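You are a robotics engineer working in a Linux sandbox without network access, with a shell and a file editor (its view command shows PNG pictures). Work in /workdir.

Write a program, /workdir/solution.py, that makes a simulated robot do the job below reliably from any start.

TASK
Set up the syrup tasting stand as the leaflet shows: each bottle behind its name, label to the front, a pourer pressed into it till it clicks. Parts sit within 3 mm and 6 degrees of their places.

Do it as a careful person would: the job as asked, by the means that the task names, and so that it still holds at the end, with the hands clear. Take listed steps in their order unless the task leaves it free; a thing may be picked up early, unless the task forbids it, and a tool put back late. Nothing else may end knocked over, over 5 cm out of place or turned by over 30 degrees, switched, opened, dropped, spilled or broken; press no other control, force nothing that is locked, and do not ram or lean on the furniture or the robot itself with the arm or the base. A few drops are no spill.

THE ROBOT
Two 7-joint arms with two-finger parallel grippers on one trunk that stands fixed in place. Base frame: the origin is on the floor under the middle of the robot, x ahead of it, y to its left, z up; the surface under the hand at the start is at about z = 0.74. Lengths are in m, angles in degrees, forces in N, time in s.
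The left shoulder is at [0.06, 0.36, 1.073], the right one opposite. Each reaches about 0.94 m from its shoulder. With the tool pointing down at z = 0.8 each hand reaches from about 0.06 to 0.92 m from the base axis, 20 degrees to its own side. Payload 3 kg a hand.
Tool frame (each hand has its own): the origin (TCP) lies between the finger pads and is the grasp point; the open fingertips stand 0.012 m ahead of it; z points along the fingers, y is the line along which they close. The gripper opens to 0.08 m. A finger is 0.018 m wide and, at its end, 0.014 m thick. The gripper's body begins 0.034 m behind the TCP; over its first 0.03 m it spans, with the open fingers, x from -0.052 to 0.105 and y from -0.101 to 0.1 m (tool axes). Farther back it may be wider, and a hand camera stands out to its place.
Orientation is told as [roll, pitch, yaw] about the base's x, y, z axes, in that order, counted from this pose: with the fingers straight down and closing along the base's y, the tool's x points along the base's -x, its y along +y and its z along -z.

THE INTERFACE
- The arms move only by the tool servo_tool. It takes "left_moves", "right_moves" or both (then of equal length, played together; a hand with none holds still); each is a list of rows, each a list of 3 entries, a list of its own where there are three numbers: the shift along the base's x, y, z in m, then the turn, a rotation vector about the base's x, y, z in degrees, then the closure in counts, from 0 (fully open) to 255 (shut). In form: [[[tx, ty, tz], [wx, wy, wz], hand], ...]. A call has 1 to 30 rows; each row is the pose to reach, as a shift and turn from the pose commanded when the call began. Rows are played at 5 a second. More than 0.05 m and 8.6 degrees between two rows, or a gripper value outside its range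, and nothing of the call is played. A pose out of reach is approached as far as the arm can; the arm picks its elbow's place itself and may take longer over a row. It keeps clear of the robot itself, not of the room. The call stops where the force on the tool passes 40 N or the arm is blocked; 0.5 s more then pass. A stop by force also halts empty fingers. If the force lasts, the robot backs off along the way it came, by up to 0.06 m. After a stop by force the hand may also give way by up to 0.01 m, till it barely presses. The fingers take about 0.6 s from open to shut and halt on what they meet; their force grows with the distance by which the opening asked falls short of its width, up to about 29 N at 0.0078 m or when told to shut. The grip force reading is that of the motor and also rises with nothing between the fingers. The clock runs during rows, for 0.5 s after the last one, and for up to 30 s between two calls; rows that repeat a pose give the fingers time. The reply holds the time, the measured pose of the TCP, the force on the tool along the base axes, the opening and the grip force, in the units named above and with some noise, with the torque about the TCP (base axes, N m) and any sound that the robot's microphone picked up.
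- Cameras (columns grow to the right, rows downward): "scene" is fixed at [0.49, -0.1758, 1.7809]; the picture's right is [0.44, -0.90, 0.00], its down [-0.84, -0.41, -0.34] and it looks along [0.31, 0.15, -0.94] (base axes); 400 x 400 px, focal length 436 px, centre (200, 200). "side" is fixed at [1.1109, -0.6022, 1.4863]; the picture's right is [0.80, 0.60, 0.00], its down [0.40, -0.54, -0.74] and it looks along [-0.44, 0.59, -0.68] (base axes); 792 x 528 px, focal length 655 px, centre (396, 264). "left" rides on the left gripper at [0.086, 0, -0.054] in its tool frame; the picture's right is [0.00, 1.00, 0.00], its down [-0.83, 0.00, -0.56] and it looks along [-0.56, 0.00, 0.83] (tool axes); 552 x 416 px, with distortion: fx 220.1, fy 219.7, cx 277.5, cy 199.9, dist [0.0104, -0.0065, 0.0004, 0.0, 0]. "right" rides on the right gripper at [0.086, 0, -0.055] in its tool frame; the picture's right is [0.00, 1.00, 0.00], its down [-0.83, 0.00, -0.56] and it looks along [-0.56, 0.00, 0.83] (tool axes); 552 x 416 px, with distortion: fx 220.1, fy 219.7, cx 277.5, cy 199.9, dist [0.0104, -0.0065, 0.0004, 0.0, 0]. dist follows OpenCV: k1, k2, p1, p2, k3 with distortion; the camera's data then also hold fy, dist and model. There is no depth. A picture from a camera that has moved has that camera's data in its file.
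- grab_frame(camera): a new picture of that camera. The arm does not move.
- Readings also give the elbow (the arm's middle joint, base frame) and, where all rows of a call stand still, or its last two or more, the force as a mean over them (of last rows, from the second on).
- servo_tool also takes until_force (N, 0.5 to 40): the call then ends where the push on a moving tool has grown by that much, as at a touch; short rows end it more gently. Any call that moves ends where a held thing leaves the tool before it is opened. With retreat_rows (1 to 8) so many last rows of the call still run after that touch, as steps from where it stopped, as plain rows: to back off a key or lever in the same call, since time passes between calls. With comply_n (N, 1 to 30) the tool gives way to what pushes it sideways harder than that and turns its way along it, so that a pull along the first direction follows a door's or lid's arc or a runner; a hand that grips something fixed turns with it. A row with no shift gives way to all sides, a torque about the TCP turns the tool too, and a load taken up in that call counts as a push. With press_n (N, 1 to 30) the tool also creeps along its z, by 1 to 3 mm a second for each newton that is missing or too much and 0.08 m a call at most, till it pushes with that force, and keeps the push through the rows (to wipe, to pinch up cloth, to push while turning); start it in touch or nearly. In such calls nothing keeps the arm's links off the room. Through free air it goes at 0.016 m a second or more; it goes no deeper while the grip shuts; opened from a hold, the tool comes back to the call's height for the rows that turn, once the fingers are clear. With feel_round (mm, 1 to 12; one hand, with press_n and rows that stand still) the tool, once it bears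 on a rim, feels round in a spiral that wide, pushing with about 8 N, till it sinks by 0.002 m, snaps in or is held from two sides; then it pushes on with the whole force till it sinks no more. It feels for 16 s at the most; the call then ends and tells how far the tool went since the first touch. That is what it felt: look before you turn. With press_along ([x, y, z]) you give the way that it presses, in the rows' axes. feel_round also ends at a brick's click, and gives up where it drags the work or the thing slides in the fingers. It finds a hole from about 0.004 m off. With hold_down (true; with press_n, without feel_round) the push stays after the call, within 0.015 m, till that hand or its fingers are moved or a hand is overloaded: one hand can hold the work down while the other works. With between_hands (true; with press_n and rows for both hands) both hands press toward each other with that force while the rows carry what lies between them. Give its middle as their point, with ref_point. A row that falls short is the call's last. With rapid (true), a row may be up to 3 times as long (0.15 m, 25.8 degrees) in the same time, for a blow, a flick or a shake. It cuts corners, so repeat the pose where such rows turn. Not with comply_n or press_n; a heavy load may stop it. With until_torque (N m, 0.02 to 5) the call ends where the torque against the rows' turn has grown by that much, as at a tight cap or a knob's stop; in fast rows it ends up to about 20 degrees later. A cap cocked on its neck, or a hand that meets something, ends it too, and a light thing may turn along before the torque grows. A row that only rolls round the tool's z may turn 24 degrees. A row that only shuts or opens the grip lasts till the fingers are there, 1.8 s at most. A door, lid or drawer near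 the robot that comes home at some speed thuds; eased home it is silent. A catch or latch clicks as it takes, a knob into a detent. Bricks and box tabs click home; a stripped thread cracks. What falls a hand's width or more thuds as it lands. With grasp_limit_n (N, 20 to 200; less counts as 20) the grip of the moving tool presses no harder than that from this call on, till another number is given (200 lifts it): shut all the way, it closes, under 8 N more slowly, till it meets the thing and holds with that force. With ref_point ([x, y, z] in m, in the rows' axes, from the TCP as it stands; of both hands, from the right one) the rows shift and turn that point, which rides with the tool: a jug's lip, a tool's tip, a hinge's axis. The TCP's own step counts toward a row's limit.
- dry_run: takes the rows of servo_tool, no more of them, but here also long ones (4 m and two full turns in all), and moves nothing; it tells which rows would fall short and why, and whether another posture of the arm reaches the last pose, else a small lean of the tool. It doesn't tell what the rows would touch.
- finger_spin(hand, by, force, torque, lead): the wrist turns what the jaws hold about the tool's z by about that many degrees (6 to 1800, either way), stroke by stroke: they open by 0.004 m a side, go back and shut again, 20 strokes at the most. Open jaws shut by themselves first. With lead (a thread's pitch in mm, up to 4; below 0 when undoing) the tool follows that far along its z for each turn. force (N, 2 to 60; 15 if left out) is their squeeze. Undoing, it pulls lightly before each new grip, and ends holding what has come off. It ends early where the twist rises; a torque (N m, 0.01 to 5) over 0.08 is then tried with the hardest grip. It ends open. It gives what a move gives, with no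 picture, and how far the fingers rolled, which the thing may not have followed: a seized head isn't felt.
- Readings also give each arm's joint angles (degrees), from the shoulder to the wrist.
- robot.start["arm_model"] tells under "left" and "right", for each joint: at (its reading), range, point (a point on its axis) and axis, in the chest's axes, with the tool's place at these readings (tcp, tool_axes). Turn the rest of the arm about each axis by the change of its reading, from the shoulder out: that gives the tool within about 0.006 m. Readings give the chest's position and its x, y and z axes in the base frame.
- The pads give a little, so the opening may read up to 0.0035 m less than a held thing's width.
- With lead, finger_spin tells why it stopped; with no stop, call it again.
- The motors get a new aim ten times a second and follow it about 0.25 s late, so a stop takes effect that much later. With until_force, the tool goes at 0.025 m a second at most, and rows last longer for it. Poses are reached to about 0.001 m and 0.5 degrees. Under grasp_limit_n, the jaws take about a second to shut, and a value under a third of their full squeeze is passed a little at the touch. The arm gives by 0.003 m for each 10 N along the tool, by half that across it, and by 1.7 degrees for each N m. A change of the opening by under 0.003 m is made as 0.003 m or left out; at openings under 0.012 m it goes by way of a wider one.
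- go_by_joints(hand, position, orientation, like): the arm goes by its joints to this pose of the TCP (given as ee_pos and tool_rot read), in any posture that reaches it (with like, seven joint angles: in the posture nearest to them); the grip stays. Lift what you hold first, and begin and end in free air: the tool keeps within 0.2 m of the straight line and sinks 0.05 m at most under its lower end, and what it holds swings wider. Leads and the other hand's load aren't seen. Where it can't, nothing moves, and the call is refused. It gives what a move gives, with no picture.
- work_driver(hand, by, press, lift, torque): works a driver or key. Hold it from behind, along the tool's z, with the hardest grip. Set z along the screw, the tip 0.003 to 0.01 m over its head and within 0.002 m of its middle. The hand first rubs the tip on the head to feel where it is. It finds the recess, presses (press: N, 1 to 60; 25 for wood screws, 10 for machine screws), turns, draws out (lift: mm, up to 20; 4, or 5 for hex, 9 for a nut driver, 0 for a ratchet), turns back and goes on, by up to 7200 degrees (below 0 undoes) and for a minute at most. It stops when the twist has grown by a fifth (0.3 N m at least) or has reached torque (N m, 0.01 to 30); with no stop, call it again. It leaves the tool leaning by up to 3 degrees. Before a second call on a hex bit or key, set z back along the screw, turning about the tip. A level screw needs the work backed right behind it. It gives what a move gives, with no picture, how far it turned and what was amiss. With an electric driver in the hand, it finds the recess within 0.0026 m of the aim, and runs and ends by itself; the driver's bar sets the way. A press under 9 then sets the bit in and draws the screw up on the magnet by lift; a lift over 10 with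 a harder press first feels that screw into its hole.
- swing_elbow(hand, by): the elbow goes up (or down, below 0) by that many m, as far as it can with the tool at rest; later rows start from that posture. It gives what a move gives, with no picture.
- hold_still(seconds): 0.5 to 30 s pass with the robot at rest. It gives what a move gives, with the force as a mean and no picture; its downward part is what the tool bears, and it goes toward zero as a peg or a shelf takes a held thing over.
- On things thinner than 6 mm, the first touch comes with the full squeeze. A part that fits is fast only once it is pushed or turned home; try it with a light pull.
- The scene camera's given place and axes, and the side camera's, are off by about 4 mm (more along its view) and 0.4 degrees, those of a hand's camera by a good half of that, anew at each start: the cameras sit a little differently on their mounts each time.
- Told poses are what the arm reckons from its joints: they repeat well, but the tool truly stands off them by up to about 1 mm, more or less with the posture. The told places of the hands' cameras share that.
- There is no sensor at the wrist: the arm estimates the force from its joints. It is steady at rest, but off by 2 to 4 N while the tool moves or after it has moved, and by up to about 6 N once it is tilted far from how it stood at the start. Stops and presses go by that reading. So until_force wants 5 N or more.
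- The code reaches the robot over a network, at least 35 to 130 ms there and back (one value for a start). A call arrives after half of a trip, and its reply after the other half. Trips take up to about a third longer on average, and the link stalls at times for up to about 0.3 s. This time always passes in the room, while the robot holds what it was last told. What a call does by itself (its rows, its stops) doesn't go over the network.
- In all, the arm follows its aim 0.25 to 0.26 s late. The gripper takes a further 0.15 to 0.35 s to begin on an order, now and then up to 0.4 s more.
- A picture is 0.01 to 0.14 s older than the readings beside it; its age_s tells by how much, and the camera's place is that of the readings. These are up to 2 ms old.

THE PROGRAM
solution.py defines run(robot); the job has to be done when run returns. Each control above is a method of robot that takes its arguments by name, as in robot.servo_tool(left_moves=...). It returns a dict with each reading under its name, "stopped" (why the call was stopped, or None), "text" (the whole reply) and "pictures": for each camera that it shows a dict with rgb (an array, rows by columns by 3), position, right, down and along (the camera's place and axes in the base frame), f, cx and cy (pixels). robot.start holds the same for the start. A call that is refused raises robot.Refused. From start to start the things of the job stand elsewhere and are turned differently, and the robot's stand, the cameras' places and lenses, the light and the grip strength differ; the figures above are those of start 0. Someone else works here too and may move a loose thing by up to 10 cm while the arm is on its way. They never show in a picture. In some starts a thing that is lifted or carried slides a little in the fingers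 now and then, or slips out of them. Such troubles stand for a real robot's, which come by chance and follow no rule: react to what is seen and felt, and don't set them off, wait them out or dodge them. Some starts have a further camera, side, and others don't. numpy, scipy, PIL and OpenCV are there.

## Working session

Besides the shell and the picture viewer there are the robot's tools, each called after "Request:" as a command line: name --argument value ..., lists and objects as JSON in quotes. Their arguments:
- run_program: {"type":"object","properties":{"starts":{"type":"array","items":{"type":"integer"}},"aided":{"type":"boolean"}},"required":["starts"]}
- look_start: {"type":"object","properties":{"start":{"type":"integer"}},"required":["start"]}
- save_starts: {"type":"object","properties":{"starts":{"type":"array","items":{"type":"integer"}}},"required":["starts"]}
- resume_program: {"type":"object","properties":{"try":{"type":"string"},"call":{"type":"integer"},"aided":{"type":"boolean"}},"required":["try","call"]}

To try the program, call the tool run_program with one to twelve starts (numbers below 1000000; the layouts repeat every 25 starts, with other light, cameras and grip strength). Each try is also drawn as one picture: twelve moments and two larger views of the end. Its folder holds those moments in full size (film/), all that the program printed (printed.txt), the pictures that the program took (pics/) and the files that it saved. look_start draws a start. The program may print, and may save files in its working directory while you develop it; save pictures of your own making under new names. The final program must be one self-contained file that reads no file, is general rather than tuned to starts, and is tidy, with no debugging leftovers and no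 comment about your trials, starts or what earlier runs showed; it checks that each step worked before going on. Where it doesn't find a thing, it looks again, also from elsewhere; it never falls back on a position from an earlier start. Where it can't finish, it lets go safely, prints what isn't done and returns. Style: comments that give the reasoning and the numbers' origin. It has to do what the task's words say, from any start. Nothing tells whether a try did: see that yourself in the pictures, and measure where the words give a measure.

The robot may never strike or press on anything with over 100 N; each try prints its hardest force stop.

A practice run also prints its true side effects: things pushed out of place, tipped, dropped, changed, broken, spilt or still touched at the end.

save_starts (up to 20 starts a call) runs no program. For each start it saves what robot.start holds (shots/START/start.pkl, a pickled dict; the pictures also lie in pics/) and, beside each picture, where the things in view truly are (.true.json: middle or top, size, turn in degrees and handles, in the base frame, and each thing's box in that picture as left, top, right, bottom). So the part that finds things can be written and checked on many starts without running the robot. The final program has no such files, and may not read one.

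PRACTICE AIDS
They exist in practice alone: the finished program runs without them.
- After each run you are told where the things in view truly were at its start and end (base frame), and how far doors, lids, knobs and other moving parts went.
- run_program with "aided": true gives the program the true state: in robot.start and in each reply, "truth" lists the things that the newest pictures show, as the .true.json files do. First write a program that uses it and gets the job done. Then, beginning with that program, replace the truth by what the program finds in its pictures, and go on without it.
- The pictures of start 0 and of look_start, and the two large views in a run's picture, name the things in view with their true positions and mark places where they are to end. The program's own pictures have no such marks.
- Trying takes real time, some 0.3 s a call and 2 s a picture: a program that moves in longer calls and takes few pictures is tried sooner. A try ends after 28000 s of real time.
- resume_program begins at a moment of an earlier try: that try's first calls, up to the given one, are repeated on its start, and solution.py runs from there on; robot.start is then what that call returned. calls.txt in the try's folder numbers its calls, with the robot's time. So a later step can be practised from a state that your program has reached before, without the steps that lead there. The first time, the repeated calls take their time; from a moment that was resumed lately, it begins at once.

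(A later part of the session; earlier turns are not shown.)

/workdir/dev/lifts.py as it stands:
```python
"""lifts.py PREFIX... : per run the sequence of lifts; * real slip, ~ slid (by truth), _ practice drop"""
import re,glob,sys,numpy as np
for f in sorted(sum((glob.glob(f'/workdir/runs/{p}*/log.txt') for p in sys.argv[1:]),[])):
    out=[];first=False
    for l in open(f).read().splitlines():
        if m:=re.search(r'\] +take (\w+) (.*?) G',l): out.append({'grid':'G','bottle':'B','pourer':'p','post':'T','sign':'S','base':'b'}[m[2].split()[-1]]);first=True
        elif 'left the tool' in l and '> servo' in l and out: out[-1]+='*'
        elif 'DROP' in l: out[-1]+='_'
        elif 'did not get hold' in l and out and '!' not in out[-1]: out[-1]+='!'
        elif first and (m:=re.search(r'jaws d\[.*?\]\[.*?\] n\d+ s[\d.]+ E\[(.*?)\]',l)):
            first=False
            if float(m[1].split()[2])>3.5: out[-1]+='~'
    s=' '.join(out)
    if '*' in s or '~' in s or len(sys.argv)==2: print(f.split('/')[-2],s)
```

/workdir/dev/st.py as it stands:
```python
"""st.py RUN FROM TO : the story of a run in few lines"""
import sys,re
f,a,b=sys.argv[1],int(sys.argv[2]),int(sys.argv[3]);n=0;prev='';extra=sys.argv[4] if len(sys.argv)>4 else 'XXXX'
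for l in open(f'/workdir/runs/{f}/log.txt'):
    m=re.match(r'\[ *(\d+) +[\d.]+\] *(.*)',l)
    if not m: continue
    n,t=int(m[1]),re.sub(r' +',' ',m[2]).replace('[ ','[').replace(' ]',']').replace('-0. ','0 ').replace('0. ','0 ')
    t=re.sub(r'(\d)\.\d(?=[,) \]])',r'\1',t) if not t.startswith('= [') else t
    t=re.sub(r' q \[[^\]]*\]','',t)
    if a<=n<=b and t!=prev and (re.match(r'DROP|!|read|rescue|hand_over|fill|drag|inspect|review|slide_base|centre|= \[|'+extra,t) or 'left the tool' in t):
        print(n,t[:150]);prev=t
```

```bash
cd /workdir && cat src/70_job.py
```

```text
# ---------------------------------------------------------------- the job


class Job:
    def __init__(self, robot):
        self.scene = Scene()
        self.hands = [Hand(robot, 'left'), Hand(robot, 'right')]
        self.planner = Planner(self.scene, self.hands)
        self.base_spot = None  # where the base was when it was last judged to lie well
        self.failed = []  # the remedies that have come to nothing since one last worked
        self.unchecked = False  # whether the stand is due for inspection
        self.nudges = 0

    # ---- getting about

    def make_way(self, hand):
        """Have the other hand stand aside, unless it carries something."""
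        other = self.planner.other(hand)
        if not other.parked and not other.load:
            self.travel(other, other.park)

    def travel(self, hand, goal):
        """Bring a hand to a pose by a free way."""
        if goal is not hand.park:
            self.make_way(hand)
        way = self.planner.route(hand, goal, 20.0) or self.planner.route(hand, goal, 8.0)
        if not way:
            raise Setback(f'the {hand.name} hand has no free way')
        for pose in way:
            if not hand.go(pose):
                raise Setback(f'the {hand.name} hand was stopped on its way')
            hand.raise_elbow()

    def lookers(self):
        """A hand that carries something does the looking itself, rather than take it off to the side."""
        return [hand for hand in self.hands if hand.load] or self.hands

    def look_from(self, hand, pose):
        if not hand.load:
            hand.asked = WIDE
        self.travel(hand, pose)
        view, other = hand.look(), self.planner.other(hand)
        view.hide(view.blind + hand.carried.at(hand.pose) + self.planner.in_the_way(hand))
        if other.load:
            self.scene.refit_load(other, view, OFFERED, OFFERED)
        return view

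    def look_at(self, points, normal, earlier):
        """A picture of some points, from a place unlike those of the earlier pictures."""
        places = self.planner.vantages(points, normal, self.lookers(), [view.eye for view in earlier])
        for hand, pose in itertools.islice(places, 8):
            self.make_way(hand)
            if self.planner.route(hand, pose, 8.0):
                return self.look_from(hand, pose)
        raise Setback('there is no place to look from')

    # ---- finding things

    def sweep(self, hand):
        """Five pictures from well above the tallest part. The turns let the camera's mount be solved for."""
        lift = hand.carried.corners()[..., 2].max(initial=0)
        return [self.look_from(hand, tool_pose((x, y * hand.side, z + lift), yaw * hand.side))
                for x, y, z, yaw in ((660, 480, 1000, -75), (620, 300, 1020, 0), (660, 30, 1000, 68),
                                     (660, 30, 1000, -15), (660, 30, 1000, -105))]

    def survey(self):
        """Look the table over, tie the cameras to the hands, and find everything. Returns the pictures."""
        scene, cameras = self.scene, [hand.camera for hand in self.hands]
        sweeps = [self.sweep(hand) for hand in self.hands]
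        views = sweeps[0] + sweeps[1]
        # Before that, the cameras' errors spoil many of the edges.
        if not scene.find(scene.base, Floorplan(views), least=0.15):
            raise Setback('the base is nowhere to be seen')
        # The base alone brings the cameras to within a millimetre, near enough to find the pads' edges.
        fit(views, scene.parts, {scene.base: ON_TABLE}, cameras, (8, 6, 4, 3, 2), noise=10)
        for hand, sweep in zip(self.hands, sweeps):
            for view in sweep[1:4]:
                hand.calibrate(view)
        plan = Floorplan(views)
        for part in scene.parts:
            if part.holder is None:
                scene.find(part, plan)
        found = {part: NUDGED for part in scene.parts if part.holder is None and part.known}
        fit(views, scene.parts, found, cameras, (2, 2), noise=5)
        scene.front_edge = plan.front_edge()
        return views

    def review(self):
        """Look the table over again for things that are no longer where they were. Returns the pictures."""
        views = [view for hand in self.lookers() for view in self.sweep(hand)]
        for view in views:
            self.scene.watch(view)
        return views

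    def find_near(self, part, views):
        """Find a thing in at least three close pictures of where it is thought to be."""
        scene, count = self.scene, len(views)
        low, high = part.boxes.limits() + np.outer((-1, 1), (60, 60, 0)) * part.lost
        points = np.array([(x, y, high[2] + 3) for x, y in itertools.product(*np.linspace(low[:2], high[:2], 3).T)])

        def close():
            return [view for view in views if norm(view.eye - points[4]) < 300 + norm(high - low) / 2
                    and view.sees(points, scene.obstacles(part)).mean() > 0.7]

        while len(close()) < 3 and len(views) < count + 4:
            views.append(self.look_at(points, Z, views))
            scene.watch(views[-1])
        return part.known and len(views) == count or scene.find(part, Floorplan(views))

    def search(self, part, views):
        """Look for a lost thing near where it was, then all over the table, and closely where it turns up."""
        if part.local is None or not self.find_near(part, views):
            views += self.review()
            if not self.scene.find(part, Floorplan(views)):
                return False
        return part is self.scene.leaflet or self.find_near(part, views)

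    def find_lost(self, views=()):
        """Find whatever is missing, and which way round it is."""
        scene, views = self.scene, list(views)
        for _ in range(3):
            for part in [part for part in scene.parts if part.lost]:
                if self.search(part, views):
                    continue
                if any(other.within(part) for other in (scene.base, *scene.kit)):
                    raise Setback(f'the {part.name} is nowhere to be seen')
                scene.parts.remove(part)
            for part in scene.kit:
                # A bottle that lies is read once it has been stood up.
                if part in scene.unread and part.known and not part.holder and (
                        part.stands or part not in scene.bottles):
                    self.read(part, views)
            if all(part.known for part in scene.parts):
                return
        raise Setback('things keep moving')

    def read(self, part, views):
        """Look at a part till it is clear which of its twin poses it has, and turn its frame to the likeliest."""
        scene, telltale = self.scene, part.shape.telltale
        votes, extra = scene.votes(part, views), []
        faces = np.array([[part.pose @ twin @ side for side in telltale.sides] for twin in telltale.twins])
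        # Faces that look up or toward the robot are the easiest to see.
        ease = np.where(faces[..., 2, 1] > 0.3, -np.inf, faces[..., :3, 1] @ (X - 2 * Z) / 10)

        def clear():
            # Either one twin's telltale shows, or it is plainly missing in all the others.
            second, best = np.sort(votes)[-2:]
            return best >= 0 and best - second > 0.9

        for _ in range(8):
            if clear() or part.lost:
                break
            k = np.unravel_index((votes[:, None] + ease).argmax(), ease.shape)
            ease[k] -= 0.6
            with contextlib.suppress(Setback):
                extra.append(self.look_at(apply(faces[k], telltale.points), -faces[k][:3, 1], extra))
                scene.watch(extra[-1])
                votes += scene.votes(part, extra[-1:])
        if part.known and clear():
            part.put(part.pose @ telltale.twins[votes.argmax()])
            scene.unread.remove(part)
        elif part.stands and votes.max() > -0.8:
            part.lost = True
            raise Setback(f'it does not show which way round the {part.name} is')

    def inspect(self):
        """Look at the stand from two sides, or from four if something seems amiss."""
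        scene, views, faults = self.scene, [], []
        top = max(part.boxes.limits()[1, 2] for part in scene.members(scene.base)) - TABLE
        points = apply(scene.base.pose, list(itertools.product((-150, 0, 150), (-70, 40), (28, top + 4))))
        while len(views) < 2 or faults and len(views) < 4:
            views.append(self.look_at(points, unit(Z - scene.base.pose[:3, 1]), views))
            scene.watch(views[-1], scene.base)
            if scene.base.lost:
                return
            faults, offset = scene.faults(views)
        self.unchecked = False
        for part in faults:
            part.put(part.pose)
            part.lost = True
            scene.unread |= {part} if part.shape.telltale else set()
        if faults:
            raise Setback(f'the {faults[0].name} does not sit as it should')
        if abs(offset) > 1.5 and self.nudges < 2:
            self.nudge(scene.sign, -offset * scene.base.pose[:3, 0])

    # ---- handling

    def take(self, hand, part, grasp):
        """Close the fingers on a part, after a look from above the bottles' height and one from close by."""
        scene = self.scene
        high = self.planner.pick_poses(part, grasp)[1]
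        goal = shifted(high, max(0, STAND_OFF - high[2, 3]) * Z)
        for _ in range(4):
            scene.watch(self.look_from(hand, goal), part)
            if any(other.lost for other in scene.parts):
                raise Setback('something has been moved')
            low, goal = self.planner.pick_poses(part, grasp)
            # The fingers are wide open for a look; where that leaves no room, the look from above has to do.
            if norm((goal - hand.pose)[:3, 3]) < 8 or not self.planner.route(hand, goal, 8.0):
                break
        hand.grip(grasp.opening)
        hand.go(goal, step=10, until_force=TOUCH)
        if hand.go(low, step=5, until_force=TOUCH) and grasp.flush:
            hand.go(low @ frame(4.5 * Z), step=1.5, until_force=TOUCH)
        if norm((hand.pose - low)[:3, 3]) < (6 if grasp.flush else 2.5):
            if grasp.flush:
                hand.ease_off()
            hand.grip(0)
            if abs(hand.opening - grasp.width) < 2.5:
                # The pads centre the part and square it up; along them it stays where it stood.
                off = inverse(hand.pose) @ low
                off = frame(off[:3, 3] * (1, 0, 1), rotation_vector(off) * Y)
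                hand.carry(part, hand.pose @ off @ inverse(grasp.hold))
                hand.grasp = grasp
                return goal
            hand.grip(grasp.opening)
        hand.go(goal, step=10)
        grasp.cost += 1
        if not self.planner.carrier(part):
            # It may have been pushed, or knocked out of its holder.
            part.put(part.pose)
            part.lost = True
        raise Setback(f'the fingers did not get hold of the {part.name}')

    def pick_up(self, move):
        """Take a part, unless it is in the fingers already, and lift it just clear of what is round it."""
        hand = move.hand
        if not hand.load:
            high, obstacles = self.take(hand, move.part, move.grasp), self.scene.obstacles(move.part) + TABLE_TOP
            poses = hand.between(hand.coordinates(hand.aim), hand.coordinates(high), 4, 90)
            hand.go(next((pose for pose in poses if hand.carried.at(pose).gap(obstacles) > 20), high), step=8)

    def release(self, hand, part, opening):
        """Open the fingers and draw them up."""
        hand.load = None
        hand.grip(opening)
        hand.go(self.planner.above(part, part.pose, hand.aim), step=12)

    def slide_base(self):
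        """Slide the base to where the arms reach all of it, if that helps. True if anything was done."""
        scene, planner, base = self.scene, self.planner, self.scene.base
        way, blockers = planner.base_way() or ((), ())
        for part in blockers:
            move = planner.set_aside(part, base.shape.boxes.at(way))
            if not move:
                raise Setback(f'there is no room to set the {part.name} aside')
            self.fill(move)
        for hand, grasp, poses in planner.handles(way):
            self.take(hand, base, grasp)
            hand.load = None
            base.put(flat(base.pose))
            hold, count = inverse(base.pose) @ hand.pose, 0
            # The arm is springy: aiming 3 higher takes 10 N, the base's weight, off the table.
            hand.go(shifted(hand.aim, 3 * Z))
            # If friction turns the base between the pads, it prises them apart: time for a new grip.
            while count < len(poses) and hand.opening < grasp.width + 1.2 and hand.go(
                    shifted(poses[count] @ hold, 3 * Z), step=6, turn=3, until_force=15):
                count += 1
            hand.go(shifted(hand.aim, -3 * Z))
            base.put(flat(hand.pose @ inverse(hold)))
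            self.release(hand, base, grasp.opening)
            base.lost = True
            self.find_lost()
            if base.shape.apart(base.pose, poses[-1]) > 15:
                grasp.cost += 1
                raise Setback('the base did not slide all the way')
        return bool(way)

    def measure(self, hand, holder=None):
        """Find the carried part in the fingers and, in the same picture, the holder that it is to go into."""
        view = hand.look()
        self.scene.refit_load(hand, view, FIRM, SLID)
        self.scene.watch(view, holder)

    def insert(self, hand, seat, turn):
        """Lower the carried part into a seat, feeling for the hole if it stands on the rim."""
        part = hand.load

        def tool(height):
            return shifted(seat.pose(turn), height * Z) @ inverse(part.pose) @ hand.pose

        def above():
            return (part.pose - seat.pose(turn))[2, 3]

        for _ in range(6):
            self.travel(hand, tool(seat.depth + HOVER))
            self.measure(hand, seat.holder)
            if any(other.lost for other in self.scene.parts):
                self.find_lost()
                if not (seat.holder and self.planner.best_move(part, seat)):
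                    raise Setback(f'the way to the place of the {part.name} has changed')
                continue
            if norm((tool(seat.depth + HOVER) - hand.pose)[:3, 3]) > 8:
                continue
            if hand.go(tool(seat.depth + 4), step=5, until_force=TOUCH):
                # Slowly past the rim: a stop takes effect a quarter of a second late.
                hand.go(tool(-5), step=1.7, until_force=TOUCH)
            if seat.holder and above() > 0.3 * seat.depth:
                # A post's foot sticks on the rim while its top is led round, so it is only pressed.
                on_rim = above() > seat.depth - 4 and part.name != 'post'
                hand.press(12, **({'feel_round': 3} if on_rim else {}))
            if above() < (0.4 * seat.depth if seat.holder else 8):
                return
            hand.ease_off()
            hand.go(shifted(hand.pose, (seat.depth + HOVER - above()) * Z), step=8)
        raise Setback(f'the {part.name} does not go into its place')

    def fill(self, move):
        """Bring a part to its seat."""
        hand, part, seat = move.hand, move.part, move.seat
        self.pick_up(move)
        hand.clicked = False
        self.insert(hand, seat, move.turn)
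        if part in self.scene.pourers and seat.parts:
            # It takes 25 N at most.
            for _ in range(3):
                if not hand.clicked:
                    hand.press(30)
            if not hand.clicked and (part.pose - seat.pose(move.turn))[2, 3] > 0.5:
                raise Setback('the pourer does not click')
        hand.ease_off()
        part.put(seat.pose(move.turn), seat.holder, seat if seat.parts else None)
        self.release(hand, part, move.grasp.opening)
        if not seat.holder:
            # Nothing has guided it, so see how it has come to stand.
            part.lost = True
            self.find_lost()

    def nudge(self, part, shift):
        """Shift a seated part within its play, lifted just enough not to drag what holds it."""
        seat, move = part.seat, self.planner.best_move(part, part.seat)
        self.nudges += 1
        if move:
            self.unchecked = True
            self.take(move.hand, part, move.grasp)
            for step in (3 * Z, shift, -3 * Z):
                move.hand.go(shifted(move.hand.aim, step), step=1.5)
            part.put(seat.pose(), seat.holder, seat)
            self.release(move.hand, part, move.grasp.opening)

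    def hand_over(self, meeting):
        """Pass a part to the other hand, which takes it with a grasp that suits its seat."""
        move, grasp = meeting
        scene, planner, giver, part = self.scene, self.planner, move.hand, move.part
        self.pick_up(move)
        self.travel(giver, move.seat.pose() @ inverse(part.pose) @ giver.pose)
        self.take(planner.other(giver), part, grasp)
        self.release(giver, part, move.grasp.opening)
        self.travel(giver, giver.park)
        if part not in scene.unread and (move := planner.put_right(part)):
            self.fill(move)

    def drag(self, stroke):
        """Press the shut fingertips on a part and draw it along: the pads grip better than the table."""
        part, hand, tool, shift = stroke
        self.travel(hand, shifted(tool, 50 * Z))
        hand.grip(0)
        hand.go(shifted(tool, -10 * Z), step=4, until_force=TOUCH)
        start = hand.aim
        hand.play([shifted(start, share * shift) for share in np.linspace(0, 1, 22)], press_n=8, press_along=[0, 0, -1])
        part.put(shifted(part.pose, (hand.pose - start)[:3, 3] * (1, 1, 0)))
        part.lost = True
        hand.go(shifted(hand.pose, 50 * Z), step=8)

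    def rescue(self, part):
        """Bring a part that has fallen, or is still in the fingers after a setback, a step nearer to its seat."""
        scene, planner = self.scene, self.planner
        # Each remedy is a plan and the way to carry it out.
        remedies = [(planner.put_right, self.fill), (planner.put_away, self.fill), (planner.meeting, self.hand_over),
                    (planner.lay_aside, self.fill), (planner.stroke, self.drag), (planner.make_room, self.fill)]
        if hand := planner.carrier(part):
            if not self.failed:
                hand.go(shifted(hand.aim, 30 * Z), step=8)
            self.measure(hand)
            # The hold may be what went wrong, so it is better taken anew.
            remedies = [remedies[k] for k in (1, 0, 2, 3)]
        if part in scene.unread:
            barred = [planner.put_right] + [planner.put_away, planner.meeting] * (part not in scene.bottles)
            remedies = [remedy for remedy in remedies if remedy[0] not in barred]
        self.unchecked = True
        for plan, act in sorted(remedies, key=lambda remedy: self.failed.count(remedy[0]) // 2):
            if found := plan(part):
                self.failed.append(plan)
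                act(found)
                self.failed.clear()
                return
        part.lost = not hand
        raise Setback(f'nothing can be done with the {part.name}')

    def advance(self, seats):
        """Do the next thing toward filling the open seats of a step."""
        scene, planner = self.scene, self.planner
        move = planner.next_move(seats)
        # The grid goes in before the base is slid, if it can: that clears the front of the table.
        judged = self.base_spot is not None and scene.base.shape.apart(self.base_spot, scene.base.pose) < 20
        if not judged and not (move and move.part is scene.grid):
            moved = self.slide_base()
            self.base_spot = scene.base.pose if scene.grid.seat or not moved else None
            if moved:
                return
        if not move or move.cost > AWKWARD:
            detours = (planner.detour(part, seat) for seat in seats for part in seat.parts if part in scene.loose())
            move = first(detours) or move
        if move:
            self.fill(move)
            self.unchecked = all(seat.part for seat in seats)
        elif not self.slide_base():
            raise Setback(f'there is no way to put {seats[0].name}')

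    def step(self):
        """Do whatever is most pressing. False once nothing is left to do."""
        scene = self.scene
        self.find_lost(self.survey() if scene.front_edge is None else ())
        if parts := [hand.load for hand in self.hands if hand.load] or self.planner.to_rescue():
            self.rescue(parts[0])
        elif self.unchecked:
            self.inspect()
        elif seats := self.planner.open_seats():
            self.advance(seats)
        else:
            return False
        return True

    def finish(self):
        """Set down anything that is still in the fingers right where it is, and take the hands away."""
        for hand in self.hands:
            with contextlib.suppress(Setback):
                if hand.load:
                    part = hand.load
                    hand.go(shifted(hand.aim, (TABLE - hand.aim[2, 3]) * Z), step=5, until_force=TOUCH)
                    hand.ease_off()
                    part.put(part.pose)
                    self.release(hand, part, min(hand.opening + 14, WIDE))
            with contextlib.suppress(Setback):
                self.travel(hand, hand.park)


def run(robot):
    job, setbacks = Job(robot), 0
    # Without mishaps the job takes about 25 steps. Six setbacks in a row mean that it is stuck.
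    for _ in range(120):
        try:
            if setbacks == 6 or not job.step():
                break
            setbacks = 0
        except (Setback, robot.Refused) as setback:
            print(f'Setback: {setback}.')
            setbacks += 1
            # If no cause shows, something may have changed unseen.
            if all(part.known for part in job.scene.parts) and not any(hand.load for hand in job.hands):
                with contextlib.suppress(Setback):
                    job.review()
    job.finish()
    missing = [seat.name for step in job.planner.steps for seat in step if not seat.part]
    print('Not done: ' + ', '.join(missing) + '.' if missing else 'The stand is set up.')
```

```bash
cd /workdir && python3 dev/check.py 021; python3 dev/lifts.py 021; python3 dev/st.py 021_start75 0 2000 | cut -c1-220 | head -150
```

```text
021_start74 post[-0.5  0.3  0.5]y0t0 post[-0.1 -0.1  0.5]y0t0 grid[-0.3  1.   0. ]y0t0 sign[-0.1  0.5 -1. ]y0t0 bottles [0.5 0.7 0.  0. ]
021_start75 post[-0.1  1.5  0.5]y-1t0 post[ 0.9 -1.5  0.5]y0t0 grid[-0.7  1.5  0. ]y0t0 sign[-0.1  1.  -1. ]y-1t0 bottles [0.1 2.  0.  1. ]
021_start76 post[0.2 0.2 0.5]y0t0 post[ 0.3 -0.1  0.5]y0t0 grid[0.5 0.5 0. ]y0t0 sign[ 0.3  0.  -1. ]y0t0 bottles [0.7 1.  0.  0. ]
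021_start77 post[ 0.2 -0.8  0.5]y0t0 post[ 0.3 -0.1  0.5]y0t0 grid[-0.5  0.5  0. ]y0t0 sign[-0.7  0.  -1. ]y0t0 bottles [0.7 0.1 0.  0. ]
021_start79 post[ 0.2 -1.8  0.5]y0t0 post[0.3 0.9 0.5]y0t0 grid[ 0.5 -0.5  0. ]y0t0 sign[ 0.3  0.  -1. ]y0t0 bottles [0.8 1.  0.  1. ]
021_start82 post[-0.9 -1.5  0.5]y0t0 post[0.1 0.5 0.5]y0t0 grid[-0.2  0.5  0. ]y0t0 sign[-1.9 -0.  -1. ]y0t0 bottles [0.1 1.  0.  1. ]
021_start83 post[-0.5 -0.2  0.5]y0t0 post[-0.6  0.4  0.5]y0t0 grid[1.  1.1 0. ]y0t0 sign[ 0.6  0.3 -1. ]y0t0 bottles [0.7 0.6 0.  1. ]
021_start85 post[-1.  -0.   1.5]y0t0 post[-0.  -0.   0.5]y0t0 grid[-0.   0.5  0. ]y0t0 sign[ 0. -0. -1.]y0t0 bottles [1. 1. 0. 0.]
021_start74 G_ G b B_ B_ B B B B B p p p p p T_ T T T S
021_start75 G B b B B B_ B B B* B B B_ B* B B p~ p p p p p T_ T T T_ T T S_ S S
021_start76 G b B B B B B p_ p! p p! p p p_ p p p p p p T T_ T T T_ T T S_ S S
021_start77 G B b B B B B B_~ B p p p p p T T_ T S
021_start78 G G B b b B* B B B B B*~ B p p_ p p p p_
021_start79 G! G b B B B_ B B B p p_ p p p p T T S_ S S
021_start80 G b B B B B B p_ p p_ p p
021_start81 G_ G! G!
021_start82 G_ G b B B B_ B B B B B p p p p_ p p T T_ T T S_ S
021_start83 G G b B B B* B* B B B B B~ p p p p~* p p p T T S_ S S
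021_start84 G_ G G b B_ B B B B B B B B B B_ B B p p p_ p p p p T T_ T T
021_start85 G* G b b B B B_ B B B p_ p p p p_ p p T T S
22 read lemon bottle .
22 = [0 -1.8 1.1 -4.2] 0.0s
22 read rose bottle .
22 = [0 0 2. -1.] 0.0s
22 read mint bottle .
22 = [0 -1. 2. -3.] 0.0s
22 read grape bottle .
22 = [-2.9 -0.9 -1.9 1.2] 0.0s
22 read caramel bottle .
22 = [0 -0.9 2.5 -4.1] 0.0s
22 fill right drip grid G(0,0,21 y180 l10)w29 turn 0 cost 1.5
39 inspect
44 slide_base
44 fill left lemon bottle G(0,0,69 y0 l0)w38 turn 0 cost 0.7
67 read lemon bottle .
67 = [-0.8 -1.3 1.8 -0.8] 0.0s
114 fill left caramel bottle G(0,0,69 y90 l10)w38 turn 0 cost 0.4
129 fill left grape bottle G(0,0,69 y0 l0)w38 turn 0 cost 0.0
146 fill left mint bottle G(0,0,69 y0 l0)w38 turn 0 cost 0.0
153 DROP mint bottle
156 ! the mint bottle slipped out of the fingers
163 rescue mint bottle
163 fill left mint bottle G(4,-0,62 y180 l45)w38 turn 0 cost 4.1
191 read mint bottle .
191 = [-0.8 -1.3 1.8 -0.9] 0.0s
191 inspect
193 = [1. 0 0 0.] 0.0s
197 fill left mint bottle G(0,0,69 y0 l0)w38 turn 0 cost 0.0
214 fill left rose bottle G(0,0,69 y0 l0)w38 turn 0 cost 0.0
223 > servo l 6r [731 180 863] [-0 0 -117] F [0 0 -0] w0 stopped in row 6 (left hand): the held thing left the tool; the commanded pose is now the measure
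224 ! the rose bottle slipped out of the fingers
230 rescue rose bottle
230 hand_over left rose bottle G(-0,-17,38 y-90 l90)w38 turn 0 cost 7 at (721,218,840 y150 l33) taker G(0,0,69 y-90 l0)w38.5
252 rescue rose bottle
254 fill right rose bottle G(-0,0,69 y-90 l0)w39 turn 0 cost 1.1
268 read rose bottle .
268 = [-1. -1. 0 -1.] 0.0s
268 inspect
270 = [1. 0 0 0.] 0.0s
273 = [1. 0 0 -0.5] 0.0s
273 fill right rose bottle G(0,0,69 y180 l10)w38 turn 0 cost 0.4
283 DROP rose bottle
286 ! the rose bottle slipped out of the fingers
296 read rose bottle .
296 = [0 -1. -1. -1.] 0.0s
296 fill left rose bottle G(0,0,69 y0 l0)w38 turn 0 cost 0.4
304 > servo l 5r [698 146 832] [-0 -0 -22] F [-0 -0 -0] w0 stopped in row 5 (left hand): the held thing left the tool; the commanded pose is now the measu
305 ! the rose bottle slipped out of the fingers
313 read rose bottle .
313 = [0 -1. -1. -1.] 0.0s
313 fill left rose bottle G(0,0,69 y0 l0)w38 turn 0 cost 0.0
329 fill left lemon bottle G(0,0,69 y0 l0)w38 turn 0 cost 0.0
343 inspect
345 = [0 0 0 0.] 0.0s
348 = [1. -0.6 0 0.] 0.0s
348 = [1. 0 0 0.] 0.0s
348 fill right pourer G(0,0,41 y90 l0)w6 turn 0 cost 0.0
385 fill right pourer G(0,0,41 y-90 l0)w6 turn 0 cost 0.0
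388 ! something has been moved
394 fill right pourer G(0,0,41 y90 l0)w6 turn 0 cost 0.2
417 fill right pourer G(0,0,41 y90 l0)w6 turn 0 cost 0.1
439 fill right pourer G(0,0,41 y90 l0)w6 turn 0 cost 0.0
484 inspect
488 = [0 0 0 0.] 0.0s
491 = [0 0 0 -0.2] 0.0s
491 = [0 0 0 0.] 0.0s
491 fill right post G(0,0,152 y90 l10)w17 turn 0 cost 0.4
499 DROP post
502 ! the post slipped out of the fingers
512 read post .
512 = [0 -1.8 0 -1.8] 0.0s
518 = [0 0 1. 0.] 0.0s
518 rescue post
518 hand_over right post G(0,5,17 y-90 l90)w17 turn 0 cost 9 at (771,-63,893 y-180 l50) taker G(0,0,152 y90 l10)w17.5
542 fill left post G(0,0,153 y90 l10)w17 turn 0 cost 0.2
549 inspect
552 = [0 0 0 0.] 0.0s
554 = [0 -0.5 0 0.] 0.0s
554 = [0 0 0 -0.2] 0.0s
554 = [0 0 0 0.] 0.0s
554 fill right post G(0,0,152 y90 l0)w17 turn 0 cost 0.0
562 DROP post
565 ! the post slipped out of the fingers
572 read post .
572 = [0.4 0 -1.4 0.] 0.0s
574 = [1. 0 -1. 0.] 0.0s
574 rescue post
574 hand_over right post G(-5,0,87 y0 l90)w17 turn 0 cost 7 at (821,-192,892 y98 l62) taker G(0,0,152 y-90 l30)w17.5
596 fill left post G(0,-0,152 y-90 l30)w17 turn 0 cost 1.3
611 inspect
613 = [0 0 0 0.] 0.0s
615 = [0 0 0 -0.2] 0.0s
615 = [0 0 0 0.] 0.0s
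615 fill left sign G(0,0,42 y0 l0)w3 turn 0 cost 0.6
626 DROP sign
629 ! the sign slipped out of the fingers
640 read sign .
640 = [-2. 2.] 0.0s
640 rescue sign
640 drag sign left (756,155,756 y-179 l3) [-8 49 0.]
656 read sign .
656 = [1. -1.] 0.0s
656 rescue sign
656 hand_over left sign G(-120,-14,30 y155 l90)w60 turn 0 cost 8 at (600,310,841 y-163 l45) taker G(0,0,42 y180 l0)w3.5
682 fill right sign G(0,0,42 y180 l0)w4 turn 0 cost 0.0
690 inspect
693 = [0 0 0 0.] 0.0s
693 = [0 0 0 -0.1] 0.0s
693 = [0 0 0 0.] 0.0s
693 = [0.3 -0.3] 0.0s
696 = [0 0 0 0.] 0.0s
696 = [0 0 0 -0.1] 0.0s
696 = [0 0 0 0.] 0.0s
696 = [0 -0.2 0 0.] 0.0s
696 = [0 0 0 0.] 0.0s
696 = [0.8 -0.8] 0.0s
```

```bash
cd /workdir && sed -n 1,95p dev/tail.py | cut -c1-260; cat dev/st.py dev/last.py dev/rv.py | cut -c1-240
```

```text
# ======== development logging (not part of the final program)
import pickle as _pk, time as _time, traceback as _tb, functools as _ft
np.set_printoptions(precision=1, suppress=True, linewidth=220)
_LOG = open('log.txt', 'w'); _S = dict(n=0, depth=0, clock=0, truth={}, calls=0, job=None)
def L(*a): print(f"[{_S['calls']:4d} {_S['clock']:6.1f}]", '  ' * _S['depth'], *a, file=_LOG, flush=True)
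def _p(pose): return f'({pose[0,3]:.1f},{pose[1,3]:.1f},{pose[2,3]:.1f} y{yaw_of(pose):.1f} l{lean_of(pose):.1f})'
def _t(pose): return _p(pose @ TOOL_DOWN)
def _name(a):
    if isinstance(a, Part): return a.name
    if isinstance(a, Seat): return a.name
    if isinstance(a, Grasp): return f'G{_t(a.hold)}w{a.width}'
    if isinstance(a, Move): return f'{a.hand.name} {a.part.name} {_name(a.grasp)} turn {a.turn} cost {a.cost:.1f}'
    if isinstance(a, tuple) and len(a) == 2 and isinstance(a[0], Move): return f'{_name(a[0])} at {_p(a[0].seat.pose())} taker {_name(a[1])}'
    if isinstance(a, tuple) and len(a) == 4 and isinstance(a[0], Part): return ' '.join(map(_name, a))
    if isinstance(a, np.ndarray) and a.ndim == 1 and len(a) <= 4: return str(a)
    if isinstance(a, np.ndarray) and a.shape == (4, 4): return _t(a) if a[2, 2] < 0 else _p(a)
    if isinstance(a, (bool, int, float, str, np.floating, np.bool_)) or a is None: return str(a)
    return '.'
def _wrap(cls, name):
    if not hasattr(cls, name): return
    f = getattr(cls, name)
    def g(self, *a, **k):
        L(name, *map(_name, a)); _S['depth'] += 1; t = _time.process_time()
        try:
            r = f(self, *a, **k)
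            if r is not None and _name(r) != '.' or _time.process_time() - t > 3: L('=', _name(r), f'{_time.process_time()-t:.1f}s')
            return r
        except Setback as e:
            L('!', e); raise
        finally: _S['depth'] -= 1
    setattr(cls, name, g)
for _n in [n for n in vars(Job) if not n.startswith('_') and n not in ('travel', 'step', 'lookers', 'look_from', 'sweep')]: _wrap(Job, _n)
for _n in ('find', 'votes'): _wrap(Scene, _n)
for _n in ('base_way', 'put_away', 'make_room', 'detour', 'meeting', 'lay_aside', 'stroke'): _wrap(Planner, _n)
_KEY = {'base': 'stand base', 'drip grid': 'drip grid', 'pourer': 'syrup pourer', 'post': 'sign post', 'sign': 'tasting sign'}
def _true(part):
    key = _KEY.get(part.name, part.name.split()[0] + ' taster' if 'bottle' in part.name else part.name)
    T = [t for t in _S['truth'] if key in t['name']]
    if not T: return ''
    c = part.shape.boxes.corners().reshape(-1, 3); mid = apply(part.pose, [0, 0, (c[:, 2].max() + c[:, 2].min()) / 2])
    t = min(T, key=lambda t: norm(1000 * np.array(t['centre']) - mid))
    return f"{mid - 1000 * np.array(t['centre'])} l{lean_of(part.pose):.0f} {wrap(yaw_of(part.pose) - t['yaw']):.1f} t{t.get('tilt', 0)}"
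def _draw(v, parts):
    im = cv2.resize(np.clip(v.rgb[..., ::-1] * 200, 0, 255).astype(np.uint8), None, fx=2, fy=2, interpolation=cv2.INTER_CUBIC)
    parts = [p for p in parts if p.known]
    for p in parts:
        pts, g, off, cl = v.edges(p, together(o.boxes.grown(1) for o in parts if o is not p), 2)
        for uv, o, c in zip(v.pixels(pts), off, cl):
            col = (0, 255, 0) if abs(o) < 1 and c > .3 else (0, 0, 255) if c > .3 else (255, 128, 0)
            cv2.circle(im, tuple(int(round(x * 16)) for x in (uv + .5) * 2 - .5), 12, col, -1, cv2.LINE_AA, 4)
    return np.ascontiguousarray(im[::-1, ::-1])
def _state():
    job = _S['job']; P = job.scene.parts; H = P + [h.jaws for h in job.hands]
    seats = [s for st in job.planner.steps for s in st]
    return dict(parts=[(p.name, p.local, H.index(p.holder) if p.holder else None, p.lost, seats.index(p.seat) if p.seat in seats else None) for p in P],
                hands=[(h.local, h.jaws.local, h.opening, P.index(h.load) if h.load else None, h.camera.correction, h.camera.information) for h in job.hands],
                unread=[P.index(b) for b in job.scene.unread if b in P], edge=job.scene.front_edge)
_fit = fit
def fit(views, parts, loose, *a, **k):
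    before = {p: p.pose for p in loose}
    r = _fit(views, parts, loose, *a, **k)
    if parts[0].name != 'pads':
        def one(p):
            d = inverse(before[p]) @ p.pose; n, s = np.array([r[q] for q in r if q.within(p)] or [(0, 0)]).T
            q = _S['job'].hands[0].load or _S['job'].hands[1].load if p.name == 'jaws' else p
            return f'{p.name} d{d[:3,3]}{rotation_vector(d)} n{n.sum():.0f} s{n @ s / max(1, n.sum()):.2f} E{_true(q)}' if n.sum() else ''
        L(f'fit {len(views)}v #{getattr(views[-1], "n", "")}:', *[f"\n{' ' * 22}{s}" if len(loose) > 1 else s for s in map(one, loose) if s])
    return r
_look = Hand.look
def _look2(self):
    v = _look(self); v.n = _S['n'] = _S['n'] + 1
    pic = _S['last']['pictures'][self.name]
    _pk.dump(dict(pictures={self.name: pic}, truth=_S['truth'], state=_state(), white=self.camera.white), open(f'v{v.n:03d}.pkl', 'wb'))
    L(f'look #{v.n} {self.name} {_t(self.pose)} open {self.opening:.1f}')
    return v
Hand.look = _look2
class _Robot:
    def __init__(self, r): self._r = r; self.start = r.start; self.Refused = r.Refused
    def __getattr__(self, n):
        f = getattr(self._r, n)
        def g(**k):
            r = f(**k); _S['calls'] += 1; _S['last'] = r; _S['clock'] = r.get('clock', _S['clock'])
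            if n == 'grab_frame': _S['truth'] = r.get('truth') or []
            elif n not in ('dry_run', 'hold_still'):
                h = k.get('hand') or ('left' if 'left_moves' in k else 'right'); rows = k.get(h + '_moves', [])
                L(f"> {n[:5]} {h[0]} {len(rows)}r", {a: b for a, b in k.items() if 'moves' not in a and a != 'hand'} or '', 1000 * np.array(r[h + '_ee_pos']), np.array(r[h + '_tool_rot']),
                  'F', np.array(r[h + '_force']), f"w{1000 * r[h + '_grip_width']:.1f}", 'q', np.round(r[h + '_joint angles']).astype(int), r['stopped'] or '',
                  *[l for l in r['text'].splitlines() if l.startswith('heard')])
                if 'press_n' in k or n == 'swing_elbow' and not _S.get('swung'): _S['swung'] = _S.get('swung') or n == 'swing_elbow'; L('TEXT', ' | '.join(l for l in r['text'].splitlines() if not l.startswith(('left_', 'right_', 'chest', 'clock'))))
            return r
        return g
_init = Job.__init__
def _init2(self, robot): _init(self, robot); _S['job'] = self
Job.__init__ = _init2
_run = run
"""st.py RUN FROM TO : the story of a run in few lines"""
import sys,re
f,a,b=sys.argv[1],int(sys.argv[2]),int(sys.argv[3]);n=0;prev='';extra=sys.argv[4] if len(sys.argv)>4 else 'XXXX'
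for l in open(f'/workdir/runs/{f}/log.txt'):
    m=re.match(r'\[ *(\d+) +[\d.]+\] *(.*)',l)
    if not m: continue
    n,t=int(m[1]),re.sub(r' +',' ',m[2]).replace('[ ','[').replace(' ]',']').replace('-0. ','0 ').replace('0. ','0 ')
    t=re.sub(r'(\d)\.\d(?=[,) \]])',r'\1',t) if not t.startswith('= [') else t
    t=re.sub(r' q \[[^\]]*\]','',t)
    if a<=n<=b and t!=prev and (re.match(r'DROP|!|read|rescue|hand_over|fill|drag|inspect|review|slide_base|centre|= \[|'+extra,t) or 'left the tool' in t):
        print(n,t[:150]);prev=t
"""last.py RUN... : a picture of each run's astray part in the nearest of the last views"""
import sys;sys.path.insert(0,'/workdir/dev')
from zoom import *
import glob
def endjob(run):
    job=newjob();setstate(job,pickle.load(open(f'/workdir/runs/{run}/end.pkl','rb')));return job
if __name__=='__main__':
    ims=[]
    for run in sys.argv[2:]:
        job=endjob(run);S=job.scene;N=len(glob.glob(f'/workdir/runs/{run}/v*.pkl'))
        part=[p for p in S.kit if not p.holder and p.local is not None and not (p.stands)][0];at=part.boxes.limits().mean(0)
        print(run,part.name,at.round(),round(lean_of(part.pose)))
        V=[restore(run,n) for n in range(N-5,N+1)];V=sorted([(j,v) for j,v in V if v.sees(at[None])[0]],key=lambda e:norm(e[1].eye-at))[:2]
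        for k,(j,v) in enumerate(V):
            v.all=S.parts;part.lost=False;ims.append(zoom(v,at,int(sys.argv[1]),300,[part] if k else None))
    sheet(ims,'/workdir/v/a.png',4,1)
"""restore a logged view: job, view = restore('011_start5', 28)"""
import sys;sys.path.insert(0,'/workdir/dev')
from pt import *
import geo,types
def newjob(s=5): return Job(types.SimpleNamespace(start=geo.start(s)))
def setstate(job,st):
    pool=list(job.scene.parts);P=[]
    for n,*_ in st['parts']:
        p=[q for q in pool if q.name==n][0];pool.remove(p);P.append(p)
    H=P+[h.jaws for h in job.hands];seats=[s for x in job.planner.steps for s in x]
    for p,(n,l,h,lost,seat) in zip(P,st['parts']): p.nominal=l if h is not None and (seat is not None or h>=len(P)) or p.nominal is None else p.nominal;p.local,p.holder,p.lost,p.seat=l,None if h is None else H[h],lost,None if seat is None e
    for h,(l,j,o,ld,c,i) in zip(job.hands,st['hands']): h.aim=h.local=l;h.jaws.local=j;h.opening=o;h.load=None if ld is None else P[ld];h.camera.correction=c;h.camera.information=i
    job.scene.unread={P[k] for k in st['unread']};job.scene.front_edge=st['edge']
_W={}
def white(run,name):
    if (run,name) not in _W:
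        o=pickle.load(open(f'/workdir/runs/{run}/v{1 if name=="left" else 6:03d}.pkl','rb'));c=Camera(1,1);View(o['pictures'][name],c);_W[run,name]=c.white
    return _W[run,name]
def restore(run,n,job=None):
    o=pickle.load(open(f'/workdir/runs/{run}/v{n:03d}.pkl','rb'));job=job or newjob();setstate(job,o['state'])
    name,pic=list(o['pictures'].items())[0];hand=[h for h in job.hands if h.name==name][0];hand.camera.white=o['white'] if 'white' in o else white(run,name)
    v=View(pic,hand.camera);v.hide((finger_boxes(hand.opening)+BODY_EDGE).grown(1.5).at(hand.pose));v.truth=o['truth'];v.pic=pic;v.hand=hand
    return job,v
if __name__=='__main__':
    out,cols,scale=sys.argv[1],int(sys.argv[2]),float(sys.argv[3]);ims=[]
    for a in sys.argv[4:]:
        if not a.isdigit(): run=a;continue
        job,v=restore(run,int(a));ims.append(draw(v,job.scene.parts,2))
    sheet(ims,out,cols,scale/2)
```

```bash
cd /workdir && cat dev/lg.py | cut -c1-200; python3 dev/lg.py 021_start75 348 420 '>|fit 1v #[0-9]+: jaws|!|fill|TEXT|insert|take|release' | cut -c1-230 | head -90
```

```text
"""lg.py LOG from to [mode]  mode: s = drop plain travel rows and far parts"""
import sys,re
f,a,b=sys.argv[1],int(sys.argv[2]),int(sys.argv[3]);pat=sys.argv[4] if len(sys.argv)>4 else None
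n=0
for l in open(f if f.endswith('txt') else f'/workdir/runs/{f}/log.txt'):
    m=re.match(r'\[ *(\d+) ',l)
    if m:n=int(m[1])
    if a<=n<=b and (not pat or re.search(pat,l)):
        l=re.sub(r'^\[ *(\d+) +[\d.]+\] *',r'\1 ',l.rstrip());l=re.sub(r' +',' ',l);l=l.replace('[ ','[').replace(' ]',']').replace('-0. ','0 ').replace('0. ','0 ').replace("{'until_force': ",'{').rep
        if not (pat and 'q' in pat.split('|')): l=re.sub(r' q \[[^\]]*\]','',l)
        print(l[:260])
348 fill right pourer G(0.0,0.0,41.5 y90.0 l0.0)w6 turn 0 cost 0.0
348 take right pourer G(0.0,0.0,41.5 y90.0 l0.0)w6
349 > l 19r [529.5 561.2 1050.] [0.2 -0.1 -0.1] F [-0.3 0.2 -0.4] w80.0
350 > r 11r [654.6 -279.9 867.5] [0.1 0.4 -36.6] F [0.8 -1.7 1.3] w80.0
352 > r 3r [653.5 -280.1 844.] [0.2 -0.3 -36.6] F [2.3 -2.1 1.4] w80.0
354 > r 1r [653.4 -280.2 843.9] [0.2 -0.3 -36.6] F [2.5 -2. 1.8] w16.3
355 > r 3r {7.0} [653.5 -280.2 843.8] [-0.2 0 -37.1] F [2.2 -1.6 1.9] w16.3
356 > r 13r {7.0} [653.8 -280.2 789.1] [-0.2 0 -37.1] F [0.9 -1.8 1.3] w16.3
357 > r 1r [653.8 -280.3 789.2] [0.1 0.4 -37.1] F [1.2 -1.5 1.5] w6.0
358 > r 7r [653.4 -279.9 824.2] [0.1 0.4 -37.1] F [1.4 -0.9 -0.9] w4.8
358 insert right a pourer in the lemon bottle 0
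359 > r 8r [775.5 -95.6 900.9] [-0.1 0 -34.2] F [1.2 -1.1 1.] w4.8
360 > r 8r [644.9 18.4 929.3] [0.2 0.4 7.6] F [0.9 -1.1 0.1] w4.8
361 > r 3r [648.4 51.4 914.2] [-0.1 0.6 0.6] F [2.1 -0.5 1.2] w4.8
362 fit 1v #75: jaws d[0 0 0.][0 0 0.] n43 s0.14 E[0.8 1.5 28.] l0 -0.4 t3
362 fit 1v #75: jaws d[-0.1 0 -0.][0 -0.1 0.] n43 s0.12 E[0.9 1.5 28.] l0 -0.4 t3
362 fit 1v #75: jaws d[0 0 3.1][0 0.6 -0.] n46 s0.04 E[0.6 1.5 17.9] l1 -0.4 t3
362 fit 1v #75: jaws d[0.3 0 11.][0 1.5 0.] n57 s0.19 E[0.2 1.4 3.] l2 -0.4 t3
362 fit 1v #75: jaws d[0.1 0 5.3][0 0.7 0.] n59 s0.27 E[0.6 1.4 1.7] l1 -0.4 t3
362 fit 1v #75: jaws d[0 0 -0.6][0 -0.3 -0.] n60 s0.25 E[0.8 1.4 0.6] l0 -0.4 t3
363 > r 3r [648.7 52.7 939.9] [0.2 -0.3 0.3] F [1.5 -1.5 -0.4] w4.8
364 fit 1v #76: jaws d[0.1 0 0.][0 0 0.] n70 s0.26 E[1. 1.7 1.8] l0 0.3 t3
364 fit 1v #76: jaws d[0 0 -0.1][0 1.3 0.] n71 s0.21 E[0.3 1.6 1.9] l1 0.3 t3
364 fit 1v #76: jaws d[-0.1 0 -1.4][0 -1.8 -0.] n80 s0.31 E[2.3 1.7 -3.8] l2 0.3 t3
364 fit 1v #76: jaws d[0.1 -0.1 -5.9][0 -4.3 -0.] n87 s0.32 E[3.8 1.7 -6.2] l4 0.3 t3
364 fit 1v #76: jaws d[0.3 0 -4.4][0 -5.8 -0.] n83 s0.13 E[4.5 1.8 -14.6] l6 0.3 t3
364 fit 1v #76: jaws d[0.2 0 2.5][0 0.9 -0.] n77 s0.03 E[0.4 1.8 -28.7] l1 0.3 t3
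365 > r 3r [648.9 51.5 948.5] [-0.2 3.9 0.3] F [1.9 -0.7 -1.] w4.8
366 fit 1v #77: jaws d[-0.1 0 -0.][0 0 -0.] n87 s0.29 E[2.8 1.8 -6.2] l0 -0.7 t6
366 fit 1v #77: jaws d[0.1 -0.1 1.1][0 -1.9 -0.] n87 s0.30 E[4. 1.8 -7.3] l2 -0.7 t6
366 fit 1v #77: jaws d[-0.1 -0.1 -1.8][0 -5.3 -0.] n83 s0.47 E[6.9 1.7 -11.2] l5 -0.6 t6
366 fit 1v #77: jaws d[-0.2 0 0.9][0 -3.9 -0.] n80 s0.23 E[6. 1.7 -21.] l4 -0.6 t6
366 fit 1v #77: jaws d[0.2 0 -2.5][0 -6. -0.] n74 s0.18 E[7.1 1.8 -24.5] l6 -0.6 t6
366 fit 1v #77: jaws d[0.3 0 -1.3][0 -1.1 -0.] n71 s0.04 E[3.2 1.7 -32.9] l1 -0.7 t6
367 > r 5r {7.0} [650.1 52.7 935.1] [0.1 9.3 0.5] F [1.1 -0.6 1.3] w4.8
368 > r 16r {7.0} [650.4 52.4 911.6] [0.1 9.3 0.5] F [1.1 0.5 0.8] w4.8
369 > r 10r {'press_n': 30, 'press_along': [0, 0, -1]} [651.6 55.2 903.5] [0.1 9.4 0.5] F [-0.6 1.1 29.2] w5.6
369 TEXT right joints allow a turn about the tool's z of: [100.0, -260.0]
370 > r 2r [651.3 54.2 903.8] [0.1 9.5 0.5] F [1.1 1. 16.3] w5.7
371 > r 2r [650.6 52.8 904.] [0 9.7 0.5] F [0.4 0.1 9.6] w5.7
372 > r 2r [650.3 52.1 904.4] [-0.2 9.6 0.4] F [1.6 -1.3 4.] w5.5
373 > r 10r {'press_n': 30, 'press_along': [0, 0, -1]} [652.1 55.5 903.5] [0.1 9.4 0.5] F [-1.2 0.6 29.3] w5.6
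373 TEXT right joints allow a turn about the tool's z of: [100.0, -260.0]
374 > r 2r [650.9 54.1 903.8] [0.1 9.4 0.5] F [0.8 -0.1 17.3] w5.7
375 > r 2r [650.5 53.2 903.9] [0 9.6 0.5] F [0 -0.9 10.9] w5.7
376 > r 2r [651.1 52.4 904.1] [-0.1 9.7 0.4] F [0.4 -2.5 6.5] w5.5
377 > r 10r {'press_n': 30, 'press_along': [0, 0, -1]} [651.7 55.1 903.4] [0.1 9.4 0.5] F [-2. -0.4 30.1] w5.6
377 TEXT right joints allow a turn about the tool's z of: [100.0, -260.0]
378 > r 2r [651.2 53.9 903.7] [0.1 9.5 0.5] F [-0.2 -1.5 15.8] w5.7
379 > r 2r [651.1 53.2 903.9] [0 9.6 0.5] F [-0.4 -2.5 9.8] w5.6
380 > r 2r [650.8 52. 904.1] [-0.1 9.6 0.4] F [1. -3.4 6.2] w5.5
381 > r 2r [650.7 51.4 905.3] [-0.2 9.7 0.4] F [0.8 -3.6 4.7] w5.3
382 > r 2r [650.8 52.3 905.8] [-0.1 9.7 0.4] F [1. -3.1 3.5] w5.2
383 > r 2r [650.8 52.4 905.9] [-0.1 9.7 0.4] F [1. -3. 3.7] w5.1
383 release right pourer 16
384 > r 1r [650.9 51.9 907.3] [0 9.7 0.5] F [1.6 -1.3 0.1] w15.9
385 > r 5r [649.9 52.5 930.9] [0 9.7 0.5] F [2.5 -0.5 0.9] w15.9
385 fill right pourer G(0.0,0.0,41.5 y-90.0 l0.0)w6 turn 0 cost 0.0
385 take right pourer G(0.0,0.0,41.5 y-90.0 l0.0)w6
386 > r 12r [643.3 -153.7 932.2] [-0.1 3. 62.9] F [1.6 0.3 0.6] w80.0
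387 > r 14r [626.3 -315.6 865.3] [0 -0.1 143.4] F [0.3 -1.1 0.] w80.0
388 ! something has been moved
388 ! something has been moved
388 ! something has been moved
388 ! something has been moved
389 > r 22r [564.1 -328.2 1027.8] [0.1 -0.2 0.] F [2.1 -1. 1.2] w80.0
391 > r 13r [633.3 -411.1 1026.8] [0.2 0.1 80.2] F [1.8 -1.6 0.7] w80.0
393 > r 16r [732.9 -328.1 1028.] [-0.1 0.2 179.9] F [1.2 -0.8 0.6] w80.0
394 fill right pourer G(0.0,0.0,41.5 y90.0 l0.0)w6 turn 0 cost 0.2
394 take right pourer G(0.0,0.0,41.5 y90.0 l0.0)w6
395 > r 22r [659.1 -315.3 911.8] [0.1 -0.2 23.2] F [2. 0.1 0.6] w80.0
396 > r 10r [630 -309.4 866.5] [-0.1 0 -38.6] F [1.6 -0.1 1.6] w80.0
398 > r 3r [629.1 -310.4 843.4] [-0.1 0 -38.6] F [1.4 -1.3 2.3] w80.0
400 > r 1r [629.1 -310.4 843.5] [-0.1 0 -38.6] F [1.3 -1.3 2.2] w16.5
401 > r 3r {7.0} [630 -308.9 844.8] [-0.1 0 -38.6] F [1.4 -1.4 1.8] w16.5
402 > r 13r {7.0} [630.2 -308.4 789.9] [-0.1 0 -38.6] F [1.4 -0.2 1.4] w16.5
403 > r 1r [630.1 -308.4 789.9] [-0.1 0 -38.6] F [1.5 -0.3 1.5] w6.0
404 > r 7r [629.4 -308.5 824.7] [-0.1 0 -38.6] F [1.8 -0.4 0.9] w6.0
404 insert right a pourer in the rose bottle 0
405 > r 9r [734.1 -216.7 924.] [0.3 -0.2 8.6] F [1. -0.9 0.8] w6.0
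406 > r 8r [648.9 -4.2 915.2] [0.1 -0.2 0.8] F [2.1 0.3 -0.3] w6.0
407 fit 1v #84: jaws d[-0.2 0 -0.][0 0 0.] n42 s1.00 E[0.8 0.1 0.7] l0 -0.2 t0
407 fit 1v #84: jaws d[0 0 -0.4][0 0.1 0.] n43 s1.00 E[0.6 0.1 1.] l0 -0.2 t0
407 fit 1v #84: jaws d[0.1 0 -6.8][0 -1. 0.] n40 s1.00 E[0.6 0.1 0.5] l1 -0.2 t0
407 fit 1v #84: jaws d[1.1 0 -13.][0 -3.3 0.] n39 s1.00 E[0.1 0.1 -0.3] l4 -0.2 t0
407 fit 1v #84: jaws d[0 0 -5.8][0 -0.6 -0.] n52 s0.17 E[0.7 0.1 -14.6] l1 -0.2 t0
407 fit 1v #84: jaws d[0.1 0 2.4][0 0.5 0.] n71 s0.01 E[0.4 0.1 -29.8] l0 -0.2 t0
408 > r 6r {7.0} [648.6 -5.2 896.9] [0.1 -0.2 0.3] F [1.1 -2.1 2.2] w6.0
409 > r 16r {7.0} [649.1 -4.3 879.2] [0.1 -0.2 0.3] F [2.9 -0.5 2.1] w6.0 stopped in row 15 (right hand): the force on the tool changed by as much as was asked; the commanded pose now lies on the row's line, as far along as the to
410 > r 10r {'press_n': 30, 'press_along': [0, 0, -1]} [650.2 -3.3 877.8] [0.5 -0.7 0.3] F [-4. -2.6 29.7] w6.0 heard: snap
```

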